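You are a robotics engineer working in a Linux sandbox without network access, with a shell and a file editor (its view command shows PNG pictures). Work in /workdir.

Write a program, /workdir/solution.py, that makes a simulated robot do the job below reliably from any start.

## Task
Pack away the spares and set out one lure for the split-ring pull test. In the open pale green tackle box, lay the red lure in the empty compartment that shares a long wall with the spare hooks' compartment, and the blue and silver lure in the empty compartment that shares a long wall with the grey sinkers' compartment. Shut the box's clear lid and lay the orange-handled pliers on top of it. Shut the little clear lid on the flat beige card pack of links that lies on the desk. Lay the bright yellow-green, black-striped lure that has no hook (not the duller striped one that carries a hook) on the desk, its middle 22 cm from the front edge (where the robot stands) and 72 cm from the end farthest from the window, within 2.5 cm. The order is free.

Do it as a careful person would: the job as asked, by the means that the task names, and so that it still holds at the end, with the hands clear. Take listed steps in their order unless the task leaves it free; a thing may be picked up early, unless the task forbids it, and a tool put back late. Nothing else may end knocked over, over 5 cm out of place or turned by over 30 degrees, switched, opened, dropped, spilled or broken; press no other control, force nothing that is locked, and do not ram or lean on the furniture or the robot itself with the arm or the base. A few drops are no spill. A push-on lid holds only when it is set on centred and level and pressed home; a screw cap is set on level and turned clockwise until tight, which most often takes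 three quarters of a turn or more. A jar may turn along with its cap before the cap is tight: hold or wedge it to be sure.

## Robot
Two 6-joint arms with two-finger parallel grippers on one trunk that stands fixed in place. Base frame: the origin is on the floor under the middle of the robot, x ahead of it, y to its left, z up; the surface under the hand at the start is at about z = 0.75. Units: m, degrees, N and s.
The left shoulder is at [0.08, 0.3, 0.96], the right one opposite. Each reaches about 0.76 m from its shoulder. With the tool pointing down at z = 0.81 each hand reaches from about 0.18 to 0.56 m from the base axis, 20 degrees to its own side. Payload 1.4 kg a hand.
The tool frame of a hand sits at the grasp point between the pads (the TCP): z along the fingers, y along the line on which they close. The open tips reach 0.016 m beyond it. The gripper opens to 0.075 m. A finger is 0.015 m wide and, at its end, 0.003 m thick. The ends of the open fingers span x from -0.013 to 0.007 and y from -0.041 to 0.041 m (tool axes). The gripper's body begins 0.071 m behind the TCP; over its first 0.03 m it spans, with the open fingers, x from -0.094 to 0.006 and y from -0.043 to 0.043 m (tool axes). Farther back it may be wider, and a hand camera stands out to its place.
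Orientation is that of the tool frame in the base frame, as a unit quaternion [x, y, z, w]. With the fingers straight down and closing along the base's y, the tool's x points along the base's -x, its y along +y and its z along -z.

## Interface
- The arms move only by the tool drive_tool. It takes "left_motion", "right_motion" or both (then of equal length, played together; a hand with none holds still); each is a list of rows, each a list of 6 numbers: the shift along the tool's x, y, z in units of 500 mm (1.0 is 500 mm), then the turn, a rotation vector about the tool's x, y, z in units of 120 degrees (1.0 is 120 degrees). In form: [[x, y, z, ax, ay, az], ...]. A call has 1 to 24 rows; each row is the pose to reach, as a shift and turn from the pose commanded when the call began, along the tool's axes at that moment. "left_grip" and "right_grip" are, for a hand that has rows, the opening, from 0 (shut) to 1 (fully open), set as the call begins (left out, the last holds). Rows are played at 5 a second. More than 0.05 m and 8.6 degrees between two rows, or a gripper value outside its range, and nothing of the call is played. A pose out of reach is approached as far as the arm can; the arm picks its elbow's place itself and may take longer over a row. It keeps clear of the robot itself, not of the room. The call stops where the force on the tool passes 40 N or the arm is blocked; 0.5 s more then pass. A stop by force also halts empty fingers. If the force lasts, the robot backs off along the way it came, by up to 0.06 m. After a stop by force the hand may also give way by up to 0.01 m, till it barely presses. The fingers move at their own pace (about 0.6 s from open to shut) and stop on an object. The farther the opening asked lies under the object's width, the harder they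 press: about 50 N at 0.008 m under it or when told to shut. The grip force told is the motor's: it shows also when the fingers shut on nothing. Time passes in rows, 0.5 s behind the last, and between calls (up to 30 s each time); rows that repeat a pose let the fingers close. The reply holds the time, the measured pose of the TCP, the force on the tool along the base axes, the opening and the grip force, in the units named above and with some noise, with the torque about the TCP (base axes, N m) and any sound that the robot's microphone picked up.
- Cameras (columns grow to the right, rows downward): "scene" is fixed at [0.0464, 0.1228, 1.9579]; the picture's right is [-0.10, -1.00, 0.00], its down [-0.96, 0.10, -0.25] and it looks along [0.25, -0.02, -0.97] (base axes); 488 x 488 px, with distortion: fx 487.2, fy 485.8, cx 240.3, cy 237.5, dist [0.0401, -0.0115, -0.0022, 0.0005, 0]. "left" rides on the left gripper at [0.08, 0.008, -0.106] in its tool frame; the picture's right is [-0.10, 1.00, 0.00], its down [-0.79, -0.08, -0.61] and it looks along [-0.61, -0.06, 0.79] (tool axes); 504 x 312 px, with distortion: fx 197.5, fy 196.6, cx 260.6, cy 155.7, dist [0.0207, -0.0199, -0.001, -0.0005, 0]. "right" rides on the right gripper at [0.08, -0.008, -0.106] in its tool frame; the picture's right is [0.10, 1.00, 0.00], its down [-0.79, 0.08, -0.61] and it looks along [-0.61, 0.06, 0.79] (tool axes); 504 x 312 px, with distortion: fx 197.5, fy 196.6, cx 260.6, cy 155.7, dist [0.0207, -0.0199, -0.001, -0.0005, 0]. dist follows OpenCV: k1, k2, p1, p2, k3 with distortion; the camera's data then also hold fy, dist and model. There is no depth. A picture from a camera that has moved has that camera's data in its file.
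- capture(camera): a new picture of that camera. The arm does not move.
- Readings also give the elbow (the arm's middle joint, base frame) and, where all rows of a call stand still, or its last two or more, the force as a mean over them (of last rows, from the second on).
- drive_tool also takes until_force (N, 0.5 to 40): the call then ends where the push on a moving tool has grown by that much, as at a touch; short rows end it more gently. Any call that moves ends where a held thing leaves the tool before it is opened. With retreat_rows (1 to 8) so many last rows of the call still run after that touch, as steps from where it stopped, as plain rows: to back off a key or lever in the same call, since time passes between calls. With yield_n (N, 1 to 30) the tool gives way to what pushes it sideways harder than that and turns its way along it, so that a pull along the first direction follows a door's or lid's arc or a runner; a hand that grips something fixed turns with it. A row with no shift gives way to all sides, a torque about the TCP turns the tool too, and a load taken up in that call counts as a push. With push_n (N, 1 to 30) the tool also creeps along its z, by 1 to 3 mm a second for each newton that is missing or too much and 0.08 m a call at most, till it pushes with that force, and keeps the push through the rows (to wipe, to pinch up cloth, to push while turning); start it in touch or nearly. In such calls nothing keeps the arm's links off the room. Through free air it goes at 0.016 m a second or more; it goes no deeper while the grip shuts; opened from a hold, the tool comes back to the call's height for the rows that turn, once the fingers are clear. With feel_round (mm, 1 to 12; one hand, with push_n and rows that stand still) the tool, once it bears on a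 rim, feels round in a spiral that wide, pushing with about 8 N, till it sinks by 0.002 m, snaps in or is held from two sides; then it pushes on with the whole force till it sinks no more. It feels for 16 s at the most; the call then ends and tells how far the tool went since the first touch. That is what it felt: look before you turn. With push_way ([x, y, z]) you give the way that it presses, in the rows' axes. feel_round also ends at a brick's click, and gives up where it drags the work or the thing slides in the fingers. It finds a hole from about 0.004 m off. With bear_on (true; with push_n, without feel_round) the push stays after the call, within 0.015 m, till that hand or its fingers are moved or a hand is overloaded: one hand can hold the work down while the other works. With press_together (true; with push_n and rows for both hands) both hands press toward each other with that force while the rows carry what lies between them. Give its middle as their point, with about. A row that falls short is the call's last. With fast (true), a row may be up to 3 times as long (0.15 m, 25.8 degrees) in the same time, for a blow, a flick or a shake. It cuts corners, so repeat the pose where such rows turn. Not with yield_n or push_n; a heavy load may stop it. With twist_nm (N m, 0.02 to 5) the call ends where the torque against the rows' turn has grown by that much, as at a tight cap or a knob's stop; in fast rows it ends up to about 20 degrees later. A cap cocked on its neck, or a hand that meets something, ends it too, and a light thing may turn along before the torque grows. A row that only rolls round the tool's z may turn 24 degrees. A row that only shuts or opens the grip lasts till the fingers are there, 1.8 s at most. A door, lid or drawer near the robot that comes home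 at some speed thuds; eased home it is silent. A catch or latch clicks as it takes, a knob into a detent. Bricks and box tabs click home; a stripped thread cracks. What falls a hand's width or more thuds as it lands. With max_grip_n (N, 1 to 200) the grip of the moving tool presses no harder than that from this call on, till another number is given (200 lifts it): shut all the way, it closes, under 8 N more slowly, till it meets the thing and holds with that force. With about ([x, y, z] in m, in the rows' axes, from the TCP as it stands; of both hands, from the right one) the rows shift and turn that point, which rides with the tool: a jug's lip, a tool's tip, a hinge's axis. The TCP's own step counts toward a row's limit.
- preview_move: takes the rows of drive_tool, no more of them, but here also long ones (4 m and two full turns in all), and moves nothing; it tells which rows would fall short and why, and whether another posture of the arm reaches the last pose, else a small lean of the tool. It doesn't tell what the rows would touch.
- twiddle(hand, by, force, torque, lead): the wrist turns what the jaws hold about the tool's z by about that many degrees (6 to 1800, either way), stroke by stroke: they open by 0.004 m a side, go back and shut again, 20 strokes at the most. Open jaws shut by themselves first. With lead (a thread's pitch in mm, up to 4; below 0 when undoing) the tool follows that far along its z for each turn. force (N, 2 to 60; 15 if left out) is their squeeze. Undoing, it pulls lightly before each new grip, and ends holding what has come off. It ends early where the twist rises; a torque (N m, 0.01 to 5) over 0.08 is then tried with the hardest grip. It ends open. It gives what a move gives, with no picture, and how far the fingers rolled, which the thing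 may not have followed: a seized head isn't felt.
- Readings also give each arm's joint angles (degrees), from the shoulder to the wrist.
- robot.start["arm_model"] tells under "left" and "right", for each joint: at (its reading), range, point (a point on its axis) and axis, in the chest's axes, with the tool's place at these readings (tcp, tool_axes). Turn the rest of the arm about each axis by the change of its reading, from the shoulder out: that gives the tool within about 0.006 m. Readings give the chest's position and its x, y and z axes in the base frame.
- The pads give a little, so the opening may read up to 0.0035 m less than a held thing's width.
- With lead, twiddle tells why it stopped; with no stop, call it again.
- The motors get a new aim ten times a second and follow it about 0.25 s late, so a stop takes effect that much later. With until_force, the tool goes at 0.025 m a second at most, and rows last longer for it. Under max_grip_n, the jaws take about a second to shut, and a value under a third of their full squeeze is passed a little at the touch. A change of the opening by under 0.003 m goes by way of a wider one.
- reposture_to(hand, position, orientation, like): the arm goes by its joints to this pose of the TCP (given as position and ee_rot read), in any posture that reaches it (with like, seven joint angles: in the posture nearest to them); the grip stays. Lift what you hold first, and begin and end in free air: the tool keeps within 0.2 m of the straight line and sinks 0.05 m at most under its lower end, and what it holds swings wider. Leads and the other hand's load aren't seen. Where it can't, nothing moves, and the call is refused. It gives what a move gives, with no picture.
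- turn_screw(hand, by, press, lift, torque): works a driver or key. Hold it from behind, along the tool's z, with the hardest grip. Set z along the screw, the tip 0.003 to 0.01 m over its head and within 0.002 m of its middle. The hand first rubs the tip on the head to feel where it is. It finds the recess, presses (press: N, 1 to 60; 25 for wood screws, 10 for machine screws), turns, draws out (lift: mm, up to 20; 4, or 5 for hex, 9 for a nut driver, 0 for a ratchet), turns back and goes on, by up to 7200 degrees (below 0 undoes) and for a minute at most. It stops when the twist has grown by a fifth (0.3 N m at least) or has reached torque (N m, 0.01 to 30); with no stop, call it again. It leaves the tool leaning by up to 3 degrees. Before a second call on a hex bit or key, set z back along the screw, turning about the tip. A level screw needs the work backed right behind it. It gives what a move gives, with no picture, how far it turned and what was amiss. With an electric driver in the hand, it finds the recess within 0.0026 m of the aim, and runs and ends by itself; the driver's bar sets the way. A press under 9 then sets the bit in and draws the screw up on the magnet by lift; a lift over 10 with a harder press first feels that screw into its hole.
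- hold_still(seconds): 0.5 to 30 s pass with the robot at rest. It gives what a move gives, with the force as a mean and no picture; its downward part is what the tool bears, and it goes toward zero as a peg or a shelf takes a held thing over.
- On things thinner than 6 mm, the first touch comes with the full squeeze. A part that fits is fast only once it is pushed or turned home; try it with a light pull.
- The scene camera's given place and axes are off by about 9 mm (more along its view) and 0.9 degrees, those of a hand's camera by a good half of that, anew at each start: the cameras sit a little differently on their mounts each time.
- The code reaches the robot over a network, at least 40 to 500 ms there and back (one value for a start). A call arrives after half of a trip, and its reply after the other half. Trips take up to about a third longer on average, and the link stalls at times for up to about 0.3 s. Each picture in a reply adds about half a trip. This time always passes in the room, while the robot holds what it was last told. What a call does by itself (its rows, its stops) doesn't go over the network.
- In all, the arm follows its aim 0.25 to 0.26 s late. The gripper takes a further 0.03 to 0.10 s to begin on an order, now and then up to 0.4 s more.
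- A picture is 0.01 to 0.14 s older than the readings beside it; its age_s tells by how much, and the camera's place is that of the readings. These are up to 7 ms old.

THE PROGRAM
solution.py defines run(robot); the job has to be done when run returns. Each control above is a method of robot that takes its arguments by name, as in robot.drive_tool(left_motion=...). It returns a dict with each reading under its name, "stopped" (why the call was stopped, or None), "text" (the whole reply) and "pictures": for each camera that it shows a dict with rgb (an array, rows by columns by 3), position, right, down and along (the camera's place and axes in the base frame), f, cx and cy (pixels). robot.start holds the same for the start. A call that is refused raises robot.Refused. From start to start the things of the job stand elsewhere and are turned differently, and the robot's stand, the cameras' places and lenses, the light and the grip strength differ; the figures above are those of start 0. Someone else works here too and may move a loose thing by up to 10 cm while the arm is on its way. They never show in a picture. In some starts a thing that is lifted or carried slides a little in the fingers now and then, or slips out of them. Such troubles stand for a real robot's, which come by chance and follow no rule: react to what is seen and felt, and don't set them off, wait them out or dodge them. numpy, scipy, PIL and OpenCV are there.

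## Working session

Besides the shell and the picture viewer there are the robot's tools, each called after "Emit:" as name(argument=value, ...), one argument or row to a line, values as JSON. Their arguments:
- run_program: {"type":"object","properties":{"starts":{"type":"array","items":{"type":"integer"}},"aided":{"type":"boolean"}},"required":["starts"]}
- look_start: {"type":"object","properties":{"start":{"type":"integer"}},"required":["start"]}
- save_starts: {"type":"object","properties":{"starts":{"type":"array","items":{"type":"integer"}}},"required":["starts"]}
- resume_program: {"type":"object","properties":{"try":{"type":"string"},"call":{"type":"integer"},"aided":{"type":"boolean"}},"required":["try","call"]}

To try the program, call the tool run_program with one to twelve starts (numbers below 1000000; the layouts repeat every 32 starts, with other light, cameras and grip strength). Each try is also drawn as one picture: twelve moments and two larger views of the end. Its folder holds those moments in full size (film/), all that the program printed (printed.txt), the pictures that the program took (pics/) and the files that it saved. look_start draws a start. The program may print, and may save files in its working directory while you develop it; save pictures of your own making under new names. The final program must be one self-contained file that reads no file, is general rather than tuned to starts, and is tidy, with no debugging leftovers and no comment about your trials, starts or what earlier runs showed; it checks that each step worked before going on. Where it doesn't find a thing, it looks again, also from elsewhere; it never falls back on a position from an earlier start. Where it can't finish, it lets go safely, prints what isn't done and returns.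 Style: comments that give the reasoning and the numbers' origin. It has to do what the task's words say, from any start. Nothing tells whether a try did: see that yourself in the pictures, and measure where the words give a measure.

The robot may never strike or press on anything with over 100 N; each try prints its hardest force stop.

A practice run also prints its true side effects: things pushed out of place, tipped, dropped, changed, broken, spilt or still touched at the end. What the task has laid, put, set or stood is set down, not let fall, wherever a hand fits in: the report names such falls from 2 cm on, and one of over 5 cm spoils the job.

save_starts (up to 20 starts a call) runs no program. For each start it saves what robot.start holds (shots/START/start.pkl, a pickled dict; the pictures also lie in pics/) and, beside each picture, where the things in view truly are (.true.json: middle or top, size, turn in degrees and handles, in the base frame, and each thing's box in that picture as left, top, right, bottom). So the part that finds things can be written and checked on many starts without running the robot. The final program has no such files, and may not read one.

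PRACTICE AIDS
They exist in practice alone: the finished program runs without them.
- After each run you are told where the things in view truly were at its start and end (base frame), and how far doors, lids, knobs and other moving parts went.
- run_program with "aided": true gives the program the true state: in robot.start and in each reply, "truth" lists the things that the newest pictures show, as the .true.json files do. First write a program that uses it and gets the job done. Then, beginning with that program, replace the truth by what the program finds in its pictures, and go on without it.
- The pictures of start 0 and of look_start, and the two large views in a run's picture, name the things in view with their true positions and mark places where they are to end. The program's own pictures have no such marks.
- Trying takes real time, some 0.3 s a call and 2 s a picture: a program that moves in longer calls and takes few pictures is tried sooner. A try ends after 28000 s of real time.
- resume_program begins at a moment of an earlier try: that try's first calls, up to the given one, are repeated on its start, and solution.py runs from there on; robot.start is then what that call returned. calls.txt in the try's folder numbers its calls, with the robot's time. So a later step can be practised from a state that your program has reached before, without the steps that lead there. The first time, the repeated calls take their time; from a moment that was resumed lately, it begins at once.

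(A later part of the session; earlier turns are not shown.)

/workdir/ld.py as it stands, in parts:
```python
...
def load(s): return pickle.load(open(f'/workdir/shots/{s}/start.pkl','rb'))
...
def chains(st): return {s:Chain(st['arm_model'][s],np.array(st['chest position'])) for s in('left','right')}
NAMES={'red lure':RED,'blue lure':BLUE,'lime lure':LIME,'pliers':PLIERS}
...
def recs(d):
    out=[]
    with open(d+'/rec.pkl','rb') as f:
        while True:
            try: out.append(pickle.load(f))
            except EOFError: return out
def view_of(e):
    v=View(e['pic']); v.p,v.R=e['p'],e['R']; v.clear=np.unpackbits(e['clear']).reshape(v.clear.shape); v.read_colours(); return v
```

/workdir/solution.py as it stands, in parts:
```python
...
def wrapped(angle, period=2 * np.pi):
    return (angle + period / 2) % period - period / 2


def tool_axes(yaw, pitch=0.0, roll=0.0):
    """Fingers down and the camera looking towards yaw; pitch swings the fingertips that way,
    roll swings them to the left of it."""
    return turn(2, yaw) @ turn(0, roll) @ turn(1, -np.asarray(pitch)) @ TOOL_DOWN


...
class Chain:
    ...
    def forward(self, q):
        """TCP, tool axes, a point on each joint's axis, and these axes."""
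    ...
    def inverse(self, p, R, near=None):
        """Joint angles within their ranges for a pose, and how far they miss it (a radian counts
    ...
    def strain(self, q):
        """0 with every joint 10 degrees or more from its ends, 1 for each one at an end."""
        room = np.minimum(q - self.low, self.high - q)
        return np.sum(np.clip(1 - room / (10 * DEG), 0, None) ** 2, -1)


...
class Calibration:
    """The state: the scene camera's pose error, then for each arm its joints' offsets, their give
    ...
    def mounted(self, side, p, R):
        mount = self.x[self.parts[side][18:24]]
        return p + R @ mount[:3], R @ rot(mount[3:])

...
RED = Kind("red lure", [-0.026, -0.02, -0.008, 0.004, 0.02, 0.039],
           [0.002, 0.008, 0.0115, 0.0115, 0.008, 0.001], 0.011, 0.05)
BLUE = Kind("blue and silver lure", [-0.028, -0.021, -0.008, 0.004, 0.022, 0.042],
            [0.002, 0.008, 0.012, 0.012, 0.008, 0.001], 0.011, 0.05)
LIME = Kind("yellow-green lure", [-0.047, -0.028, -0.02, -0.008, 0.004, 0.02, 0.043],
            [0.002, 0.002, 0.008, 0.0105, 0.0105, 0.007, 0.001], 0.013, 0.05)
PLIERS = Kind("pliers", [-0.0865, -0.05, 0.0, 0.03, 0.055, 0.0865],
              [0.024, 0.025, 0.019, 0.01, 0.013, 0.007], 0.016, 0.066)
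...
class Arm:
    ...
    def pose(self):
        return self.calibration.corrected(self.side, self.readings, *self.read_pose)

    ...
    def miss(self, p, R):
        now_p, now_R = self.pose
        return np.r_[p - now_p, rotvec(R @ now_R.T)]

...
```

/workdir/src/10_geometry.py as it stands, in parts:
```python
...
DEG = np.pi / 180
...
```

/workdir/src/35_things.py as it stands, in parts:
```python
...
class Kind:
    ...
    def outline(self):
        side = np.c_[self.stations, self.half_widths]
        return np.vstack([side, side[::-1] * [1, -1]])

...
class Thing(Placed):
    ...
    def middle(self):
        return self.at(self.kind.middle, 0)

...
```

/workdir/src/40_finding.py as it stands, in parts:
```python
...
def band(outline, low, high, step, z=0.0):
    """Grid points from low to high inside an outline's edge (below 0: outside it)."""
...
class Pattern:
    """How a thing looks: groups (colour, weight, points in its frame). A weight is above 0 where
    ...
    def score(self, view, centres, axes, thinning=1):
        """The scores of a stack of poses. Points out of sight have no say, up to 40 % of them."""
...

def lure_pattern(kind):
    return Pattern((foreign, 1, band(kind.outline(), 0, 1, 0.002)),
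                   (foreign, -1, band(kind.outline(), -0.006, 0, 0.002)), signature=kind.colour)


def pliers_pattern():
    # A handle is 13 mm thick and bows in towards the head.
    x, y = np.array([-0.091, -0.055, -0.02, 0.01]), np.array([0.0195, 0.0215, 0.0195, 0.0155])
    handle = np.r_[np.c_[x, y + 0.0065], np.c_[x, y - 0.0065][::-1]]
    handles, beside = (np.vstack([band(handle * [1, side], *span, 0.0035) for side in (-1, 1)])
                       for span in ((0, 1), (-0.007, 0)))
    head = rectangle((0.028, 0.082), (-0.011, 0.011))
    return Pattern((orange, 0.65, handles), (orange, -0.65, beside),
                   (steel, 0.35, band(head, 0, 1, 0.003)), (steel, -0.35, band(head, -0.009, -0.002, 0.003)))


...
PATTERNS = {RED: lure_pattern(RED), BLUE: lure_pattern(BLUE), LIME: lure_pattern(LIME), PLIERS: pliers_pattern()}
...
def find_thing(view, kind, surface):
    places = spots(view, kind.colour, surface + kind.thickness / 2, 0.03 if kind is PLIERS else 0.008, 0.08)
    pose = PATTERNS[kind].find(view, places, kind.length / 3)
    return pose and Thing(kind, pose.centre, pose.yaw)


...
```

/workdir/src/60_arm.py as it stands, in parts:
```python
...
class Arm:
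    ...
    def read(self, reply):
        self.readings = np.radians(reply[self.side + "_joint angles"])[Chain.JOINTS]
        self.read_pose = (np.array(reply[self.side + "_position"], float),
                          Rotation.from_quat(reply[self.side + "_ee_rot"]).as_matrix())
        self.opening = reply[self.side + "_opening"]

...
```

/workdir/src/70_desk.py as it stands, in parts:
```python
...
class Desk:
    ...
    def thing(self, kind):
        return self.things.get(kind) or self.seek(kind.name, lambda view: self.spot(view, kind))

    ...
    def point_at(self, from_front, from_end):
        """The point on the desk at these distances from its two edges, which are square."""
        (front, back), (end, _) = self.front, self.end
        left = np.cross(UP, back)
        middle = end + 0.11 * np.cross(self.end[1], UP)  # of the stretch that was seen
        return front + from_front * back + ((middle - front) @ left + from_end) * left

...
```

View /workdir/v/a.png

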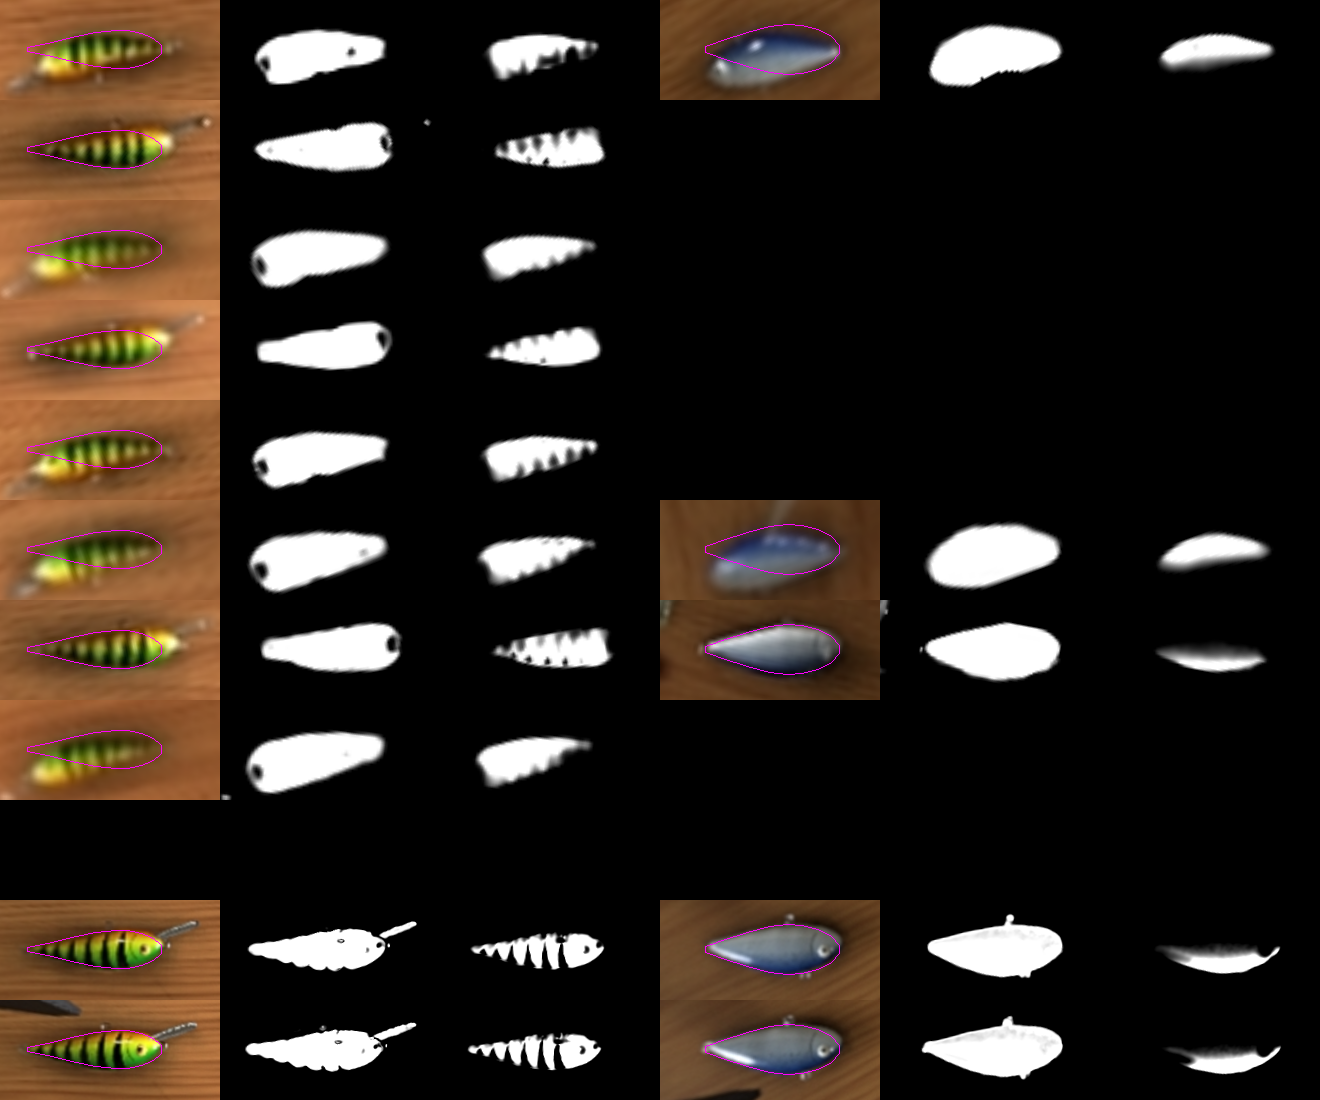

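```bash
cd /workdir && python - <<'EOF'
import re
p='src/40_finding.py'; s=open(p).read()
old=s[s.index("def lure_pattern(kind):"):s.index("def pliers_pattern():")]
new='''def lure_pattern(kind):
    # Blur widens a lure by up to 4 mm a side in the scene picture. With weights that keep falling
    # outwards, the centred pose still scores best.
    spans = ((0, 1), 1), ((-0.003, 0), -0.08), ((-0.006, -0.003), -0.32), ((-0.009, -0.006), -0.6)
    return Pattern(*((foreign, weight, band(kind.outline(), *span, 0.002)) for span, weight in spans),
                   signature=kind.colour)


'''
open(p,'w').write(s.replace(old,new))
EOF
cat > t11.py <<'EOF'
exec(open('ld.py').read())
R=recs('runs/008_start0'); G=np.array([0.0115,0.002,0])
for e in R:
    if e['call'] not in (5,18,22,24,40,43,45,53,60,62,64,72,79,81,107,111,113,128,130,133,155,157,159,174,176): continue
    v=view_of(e); T={t['name']:t for t in e['truth']}; out='%3d'%e['call']; t0=time.time()
    for n in NAMES:
        if n not in T: continue
        t=T[n]; th=find_thing(v,NAMES[n],t['foot_top_z'][0] if t['centre'][2]>0.79 else 0.75)
        if th: out+=' |%s %.2f %3.0f %3.0f %4.0f'%(n[:4],PATTERNS[th.kind].score(v,th.centre[None],th.axes[None])[0],*(1000*(th.middle()-t['centre']+G)[:2]),(th.yaw/DEG-t['yaw']+180)%360-180)
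    print(out,'%.1fs'%(time.time()-t0))
EOF
export OMP_NUM_THREADS=1; (python t9.py 0 > v/t9a.txt; python t11.py > v/t11.txt) & python t9.py 1 > v/t9b.txt; wait; sort -n v/t9a.txt v/t9b.txt | cut -d'|' -f1,4- ; cat v/t11.txt
```

```text
 0 |l 0.87   0   0   -1 |r 0.94  -1   1   -0 |b 0.93   1   3    1 lid 94 None hsnn dull 0.36 2.4s
 1 |l 0.91   0   0   -5 |r 0.93  -4   1   -0 |b 0.69  -5  -4   -1 lid 96 None hsnn dull 0.00 2.4s
 2 |l 0.82   0   0   -1 |r 0.93  -1  -1   -2 |b 0.64  -3   1   -7 lid None None nsnn dull 0.42 1.9s
 3 |l 0.89   0   0   -3 |r 0.95  -3  -0    0 |noblue lure         lid 97 None hsnn dull 0.05 2.0s
 4 |l 0.90   0   0   -2 |r 0.95   0   2    1 |noblue lure         lid 94 None h-n- dull 0.36 1.7s
 5 |l 0.87   0   0   -4 |r 0.96  -0  -1    1 |b 0.95   3   1   -1 lid 95 None hsnn dull 0.32 2.4s
 6 |l 0.90   0   0   -2 |r 0.96  -2  -1    1 |noblue lure         lid 96 None h-n- dull 0.29 1.8s
 7 |l 0.83   0   0   -0 |r 0.91  -2   1   -1 |b 0.90  -5   0  177 lid None None hsnn dull 0.26 1.9s
 8 |l 0.86   0   0   -2 |r 0.92  -3   0   -1 |noblue lure         lid 94 None n-nn dull 0.43 1.7s
 9 |l 0.86   0   0   -2 |r 0.84  -8   5 -178 |noblue lure         lid 93 None hsns dull 0.39 1.5s
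10 |l 0.83   0   0    1 |r 0.92  -0  -2    1 |b 0.68   9   7  163 lid 93 None nsnn dull 0.41 2.1s
11 |l 0.86   0   0   -5 |r 0.89  -0   2   -2 |b 0.96  -4   8   -4 lid 94 None hsnn dull 0.30 1.3s
12 |l 0.91   0   0   -2 |r 0.82  -1   4   -2 |noblue lure         lid 94 None hsnn dull 0.36 2.3s
13 |l 0.87   0   0   -1 |r 0.92  -3  -0   -1 |noblue lure         lid 95 None h-nn dull 0.35 1.4s
14 |l 0.88   0   0   -1 |r 0.90   1   1   -2 |b 0.94   4   6   -0 lid None None hsnn dull 0.36 2.1s
15 |l 0.89   0   0   -4 |r 0.91  -4   0   -3 |noblue lure         lid 94 None h-n- dull 0.31 1.6s
16 |l 0.87   0   0   -2 |r 0.91  -1   1   -1 |noblue lure         lid 94 None hsnn dull 0.39 1.7s
17 |l 0.88   0   0   -4 |r 0.89  -1   3   -2 |b 0.95   2   4   -2 lid 94 None h-n- dull 0.45 2.3s
18 |l 0.89   0   0   -2 |r 0.85  -0   4    1 |b 0.94   1   6   -1 lid 91 None h-h- dull 0.36 1.5s
19 |l 0.85   0   0   -3 |r 0.94  -2   0   -0 |noblue lure         lid None None hsnn dull 0.37 1.5s
20 |l 0.83   0   0   -3 |r 0.92  -3   1   -1 |b 0.91  -3   3   -0 lid None None hsnn dull 0.41 1.9s
21 |l 0.89   0   0   -1 |r 0.95   0   1    3 |b 0.95  15   2    4 lid 96 None hsnn dull 0.41 1.6s
22 |l 0.88   0   0   -3 |r 0.88  -2   1    0 |b 0.95  -4   3    1 lid 95 None hsnn dull 0.00 2.2s
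23 |l 0.87   0   0   -3 |r 0.92   0   4   -1 |b 0.89   4  -1  178 lid None None hsnn dull 0.35 1.9s
24 |l 0.89   0   0   -2 |r 0.92  -2  -1   -2 |b 0.95   0  -8   -2 lid 96 None hsnn dull 0.32 2.1s
25 |l 0.87   0   0   -3 |r 0.92  -1   2    0 |b 0.95   1   7    2 lid 95 None hsnn dull 0.39 2.0s
26 |l 0.89   0   0   -3 |r 0.91  -1   2   -1 |noblue lure         lid 96 None hsnn dull 0.40 2.2s
27 |l 0.86   0   0   -0 |r 0.93  -2   2   -1 |b 0.95  -3   4   -1 lid None None nssn dull 0.39 1.9s
28 |l 0.83   0   0   -1 |r 0.93  -1  -1   -1 |noblue lure         lid 94 None nhnn dull 0.42 1.6s
29 |l 0.88   0   0   -3 |r 0.91  -1   1    0 |b 0.59   2   1    2 lid None None hsns dull 0.42 1.4s
30 |l 0.89   0   0   -3 |r 0.96  -2  -1    1 |b 0.94  -1  -5   -1 lid 96 None hsnn dull 0.39 2.3s
31 |l 0.86   0   0   -4 |r 0.96  -3  -1    1 |b 0.94  -7  -1   -2 lid None None nsnn dull 0.42 1.4s
  5 |red  0.95   4  -2   -0 |blue 0.93   6   1   -0 |lime 0.86   5  -2   -1 |plie 0.60   3 -10    0 1.3s
 18 |blue 0.96   5   2   -0 0.6s
 22 |red  0.95   1   5   -2 |lime 0.77   2   1   -1 |plie 0.62   1  -3   -1 0.6s
 24 |red  0.94  -0   6    1 0.7s
 40 0.9s
 43 |red  0.96   0   5   -2 |plie 0.72   0  -3   -2 0.7s
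 45 |red  0.95  -0   5   -2 |plie 0.68  -0  -3   -1 0.5s
 53 0.7s
 60 |red  0.84  -1   6   -4 0.6s
 62 |blue 0.95   2   3   -0 0.7s
 64 |blue 0.95   2   4   -1 0.3s
 72 |blue 0.93   2   4    0 0.8s
 79 |blue 0.91   2   4    0 1.0s
 81 |red  0.90   1   6    1 |blue 0.94   2   5    3 0.9s
107 |red  0.71   2   7    1 |blue 0.87   4   4   -0 0.7s
111 |red  0.89   8  -3    5 |plie 0.74   2  -5   -1 0.7s
113 |red  0.84  13  -7    6 |plie 0.73   4  -4   -0 0.6s
128 |red  0.93   4   2   -1 |blue 0.52   5  -5   -7 |plie 0.78  -5  -3    1 1.4s
130 |lime 0.94   2   7   -2 0.4s
133 0.3s
155 0.4s
157 |lime 0.94   1   5   -2 0.6s
159 |lime 0.94   1   6   -1 0.4s
174 |lime 0.93  -2   7   -5 0.7s
176 |red  0.77   2   4   -1 |lime 0.85  -2   8    0 |plie 0.71  -6   5   -0 1.5s
```

```bash
cd /workdir && cat > dev_head.py <<'EOF'
import pickle as _pk, time as _tm, traceback as _tb, builtins as _bi
_LOG=open('log.txt','w'); _T0=_tm.time(); TRUTH={}; _SPY=[None]
np.set_printoptions(linewidth=200,suppress=True,precision=4)
def log(*a):
    s=_SPY[0]
    _bi.print('%4.0f c%-3d t%-4.0f'%(_tm.time()-_T0,s.n if s else 0,s.t if s else 0),*a,file=_LOG,flush=True)
def print(*a): _bi.print(*a); log('PRINT',*a)
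def mm(v): return '('+' '.join('%.1f'%(1000*x) for x in v)+')'
def dg(v): return '('+' '.join('%.1f'%(x/DEG) for x in np.atleast_1d(v))+')'
class Spy:
    def __init__(s,robot): s.r=robot; s.start=robot.start; s.Refused=robot.Refused; s.n=0; s.t=0; s.note(robot.start)
    def note(s,r):
        for t in r.get('truth') or []: TRUTH[t['name']]=t
    def __getattr__(s,name):
        def f(**k):
            r=getattr(s.r,name)(**k); s.n+=1; s.note(r); s.last=r; s.t=r.get('time',s.t)
            known=('time','left_','right_','chest','left joints','right joints')
            extra=[l for l in r['text'].split('\n') if not l.startswith(known) and l!='taken']
            if extra: log('   call',name,extra)
            return r
        return f
def record(robot,view,**k):
    pic=next(iter(robot.last['pictures'].values()))
    with open('rec.pkl','ab') as f: _pk.dump(dict(call=robot.n,pic=pic,p=view.p,R=view.R,clear=np.packbits(view.clear),truth=robot.last.get('truth'),**k),f)
def after(cls,name,say):
    old=getattr(cls,name)
    def new(*a,**k):
        r=old(*a,**k)
        try: say(r,*a,**k)
        except Exception as e: log('logfail',name,repr(e))
        return r
    setattr(cls,name,new)
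def before(cls,name,say):
    old=getattr(cls,name)
    def new(*a,**k):
        try: say(*a,**k)
        except Exception as e: log('logfail',name,repr(e))
        return old(*a,**k)
    setattr(cls,name,new)
NAMES={RED:'red lure',BLUE:'blue lure',LIME:'lime lure',PLIERS:'pliers'}
def vs(th):
    if th is None: return 'None'
    t=TRUTH.get(NAMES[th.kind]); s='%s %s'%(mm(th.middle()),dg(th.yaw))
    return s+(' -truth %s %s'%(mm(th.middle()-t['centre']),dg(wrapped(th.yaw-t['yaw']*DEG))) if t else '')
_upd=Calibration.update
def _update(self,miss,slopes,noise):
    self.dev_miss=miss; _upd(self,miss,slopes,noise)
Calibration.update=_update
def _look(v,self):
    m=getattr(self.calibration,'dev_miss',np.zeros(6))
    log('look',self.side,v.fitted,*((mm(m[:3]),dg(m[3:])) if v.fitted else ()),'at',mm(self.pose[0]))
    record(self.robot,v,side=self.side,pose=self.pose,q=self.readings,opening=self.opening,read_pose=self.read_pose,hold=self.hold and (self.hold.kind.name,self.hold.centre,self.hold.axes),mount=self.calibration.mounted(self.side,*v.mount))
after(Arm,'look',_look)
after(Desk,'glance',lambda v,self:(log('glance'),record(self.robot,v,side='scene')))
after(Desk,'spot',lambda r,self,view,kind:log('  spot',kind.name,vs(r),r and '%.2f'%PATTERNS[kind].score(view,r.centre[None],r.axes[None])[0]))
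def _box(r,self,view):
    t=TRUTH.get('tackle box')
    log('  box',r and (mm(r.centre),dg(r.yaw),dg(r.lid.angle),'%.2f'%BOX_PATTERN.score(view,r.centre[None],r.axes[None])[0]),*(('-truth',mm((r.centre-t['centre'])[:2]),dg(wrapped(r.yaw-t['yaw']*DEG)),TRUTH.get('tackle box lid',{}).get('now')) if r and t else ()))
after(Desk,'track_box',_box)
def _pack(r,self,view):
    t=TRUTH.get('small link pack')
    log('  pack',r and (mm(r.centre),dg(r.yaw),'%.2f'%PACK_PATTERN.score(view,r.centre[None],r.axes[None])[0]),*(('-truth',mm((r.centre-t['centre'])[:2]),dg(wrapped(r.yaw-t['yaw']*DEG-np.pi))) if r and t else ()))
after(Desk,'track_pack',_pack)
after(Desk,'inspect_box',lambda r,self:log('held',self.held_in))
after(Desk,'find_edges',lambda r,self:log('edges',self.front,self.end,'goal',mm(self.point_at(0.22,0.72)),TRUTH.get('desk front',{}).get('top')))
after(Desk,'calibrate',lambda r,self:log('calibrated scene',mm(self.calibration.x[:3]),dg(self.calibration.x[3:6])))
before(Job,'attempt',lambda self,step:log('=====',step.__name__))
before(Job,'recover',lambda self:log('== recover'))
before(Job,'set_aside',lambda self,arm:log('== set aside'))
after(Job,'best_grasp',lambda r,self,thing,site:log('  best_grasp %.2f'%r[0],r[1] and (r[1].side,mm(r[2][:1]),'%.1f'%r[2][1],dg(np.array(r[2][2:4])),mm(r[2][4:]))))
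after(Job,'plan_move',lambda r,self,thing,site:log('plan_move',thing.kind.name,r[0].side,r[2] and ('stop',mm(r[2].centre),dg(r[2].yaw))))
after(Job,'take',lambda r,self,arm,kind,grasp:log('take',r,'opening %.1f'%(1000*arm.opening),arm.hold and mm(arm.hold.centre)))
before(Job,'let_go',lambda self,arm:log('let_go opening %.1f'%(1000*arm.opening),mm(arm.pose[0]),self.robot.last.get(arm.side+'_force')))
def _jaws(r,self,o,**k): log('  jaws %.1f -> %.1f'%(1000*o,1000*self.opening),k,self.robot.last.get(self.side+'_grip_force'))
after(Arm,'set_jaws',_jaws)
def _glide(r,self,p,R,speed=0.08,trim=np.zeros(6),**k):
    m=self.miss(p,R); log('  glide',self.side,mm(p),'miss',mm(m[:3]),dg(m[3:]),'F',self.robot.last.get(self.side+'_force'),'o %.1f'%(1000*self.opening))
after(Arm,'glide',_glide)
def _travel(r,self,posture,blocks,margin=0.025):
    p,R=self.chain.forward(posture)[:2]; m=self.miss(p,R); log('  travel',self.side,mm(p),'miss',mm(m[:3]),dg(m[3:]),'o %.1f'%(1000*self.opening))
after(Arm,'travel',_travel)
def wrap(name,say):
    old=globals()[name]
    def new(*a,**k):
        r=old(*a,**k); say(r,*a,**k); return r
    globals()[name]=new
wrap('plan_laying',lambda r,*a:log('  plan_laying %.2f'%r[0],'%.1f'%r[1][0],dg(r[1][1:4]),mm(r[1][4:6]),'%.1f'%r[1][6]))
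wrap('plan_push',lambda r,*a:log('  plan_push %.2f'%r[0]))
wrap('plan_look',lambda r,*a:log('  plan_look %.2f'%r[0]))
wrap('contents',lambda r,v,b,s:None)
after(Job,'swing',lambda r,self,track,owner,end,overlap:log('swung',r[0].side,mm(r[1].p[-1]),'miss',mm(r[0].miss(r[1].p[-1],r[1].R[-1])[:3])))
_run=run
def run(robot):
    _SPY[0]=Spy(robot)
    try: _run(_SPY[0])
    except Exception: log(_tb.format_exc()); raise
    log('END cpu %.0f'%_tm.process_time())
EOF
cat > build.sh <<'EOF'
#!/bin/bash
cd /workdir
if [ "$1" = final ]; then cat src/*.py > solution.py; else cat src/*.py dev_head.py > solution.py; fi
python -m py_compile solution.py && wc -l solution.py
EOF
chmod +x build.sh; ./build.sh; cat > t13.py <<'EOF'
exec(open('ld.py').read())
st=load(0); C=chains(st)
for side,sg in (('left',1),('right',-1)):
    for x,y,yaw,pitch,roll in CALIBRATION_POSES:
        q,m=C[side].inverse(np.array([x,sg*y,1.0]),tool_axes(sg*yaw*DEG,pitch*DEG,sg*roll*DEG)); print(side,q/DEG,m,C[side].strain(q))
    q,m=C[side].inverse(np.array([0.2,sg*0.58,1.0]),tool_axes(sg*63*DEG,15*DEG)); print('park',q/DEG,m)
EOF
python t13.py
```

```text
2058 solution.py
left [-12.277   6.079  92.987  75.934  89.8    -2.263] 2.8094495699417706e-15 0.008729027573561041
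left [ 13.329  12.789  90.782  61.857 107.028 -67.09 ] 2.207985289166464e-14 0.0
left [ 7.517  5.709 98.572 50.364 87.514 74.191] 7.931026305892236e-15 0.0
left [30.989 12.994 84.797 67.283 91.546  5.793] 1.3866349102177645e-14 0.0
park [-63.449   4.742  94.393  65.863  89.882  -0.428] 4.580576036191832e-15
right [-12.301   6.075  93.003  75.92   89.801  -2.298] 3.202423613365812e-15 0.008471181432670411
right [ 13.293  12.748  90.85   61.818 107.023 -67.137] 2.2573247934654566e-14 0.0
right [ 7.485  5.72  98.563 50.36  87.504 74.151] 8.168109676521957e-15 0.0
right [30.973 12.965 84.848 67.259 91.545  5.765] 1.4447505055491605e-14 0.0
park [-63.453   4.77   94.376  65.849  89.884  -0.443] 4.500977647944771e-15
```

Emit:
run_program(
  starts=[1],
  aided=true,
)

```text
start 1: the program ran to its end; ended at 373 s after 134 calls; force stops 0; side effects: none; picture: runs/009_start1/film.png
truly, at the start (base frame, m): red lure middle [0.332, 0.103, 0.756], turned 85.0 degrees; back left tackle box compartment top [0.412, -0.032, 0.753], turned -35.0 degrees; blue lure middle [0.366, -0.297, 0.756], turned -148.0 degrees; back right tackle box compartment top [0.493, -0.088, 0.753], turned -35.0 degrees; tackle box lid middle [0.478, -0.024, 0.858], turned to 95.0 degrees (shut 0.0, open 115.0); link pack lid middle [0.41, 0.347, 0.782], turned to 100.0 degrees (shut 0.0, open 170.0); pliers middle [0.506, 0.164, 0.758], turned -107.0 degrees; tackle box middle [0.432, -0.089, 0.768], turned -35.0 degrees; lime lure middle [0.368, 0.229, 0.756], turned -90.0 degrees; desk front top [0.385, 0.12, 0.75], turned -90.0 degrees; link pack catch middle [0.41, 0.347, 0.801], turned to -0.0 degrees (shut 0.0, open 30.0); small link pack middle [0.4, 0.35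, 0.754], turned -90.0 degrees; large sinker middle [0.465, -0.169, 0.765], turned -35.0 degrees; small sinker middle [0.428, -0.139, 0.762], turned -35.0 degrees; middle sinker middle [0.46, -0.137, 0.764], turned -35.0 degrees; treble hook middle [0.388, -0.091, 0.76], turned -55.0 degrees
truly, at the end (base frame, m): red lure middle [0.414, -0.022, 0.759], turned 141.0 degrees; back left tackle box compartment top [0.413, -0.034, 0.753], turned -34.0 degrees; blue lure middle [0.501, -0.087, 0.759], turned 146.0 degrees; back right tackle box compartment top [0.493, -0.089, 0.753], turned -34.0 degrees; tackle box lid middle [0.433, -0.09, 0.788], turned to -0.0 degrees (shut 0.0, open 115.0); link pack lid middle [0.442, 0.347, 0.76], turned to -0.0 degrees (shut 0.0, open 170.0); pliers middle [0.44, -0.087, 0.797], turned 147.0 degrees; tackle box middle [0.433, -0.09, 0.768], turned -34.0 degrees; lime lure middle [0.472, 0.219, 0.756], turned 88.0 degrees; desk front top [0.385, 0.12, 0.75], turned -90.0 degrees; small link pack middle [0.406, 0.349, 0.754], turned -88.0 degrees; small breakaway link middle [0.436, 0.334, 0.753], turned 32.0 degrees
truly, parts that move: tackle box lid turns from 0 (shut) to 115 (open) degrees: 95 at the start, -0 to 95.2 on the way, -0 at the end; link pack lid turns from 0 (shut) to 170 (open) degrees: 100 at the start, -0 to 100 on the way, -0 at the end; link pack catch turns from 0 (shut) to 30 (open) degrees: -0 at the start, -0 to -0 on the way, -0 at the end; tackle box catch turns from 0 (shut) to 30 (open) degrees: -0 at the start, -0 to 4.8 on the way, -0 at the end; scale hook turns from -100 (shut) to 100 (open) degrees: -0.1 at the start, -0.1 to -0.1 on the way, -0.1 at the end; battery lid turns from 0 (shut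) to 120 (open) degrees: -0 at the start, -0 to -0 on the way, -0 at the end; scale power button slides from 0 (shut) to 2 (open) mm: -0 at the start, -0 to -0 on the way, -0 at the end; scale ring turns from -100 (shut) to 100 (open) degrees: 15.1 at the start, 15.1 to 15.1 on the way, 15.1 at the end
```

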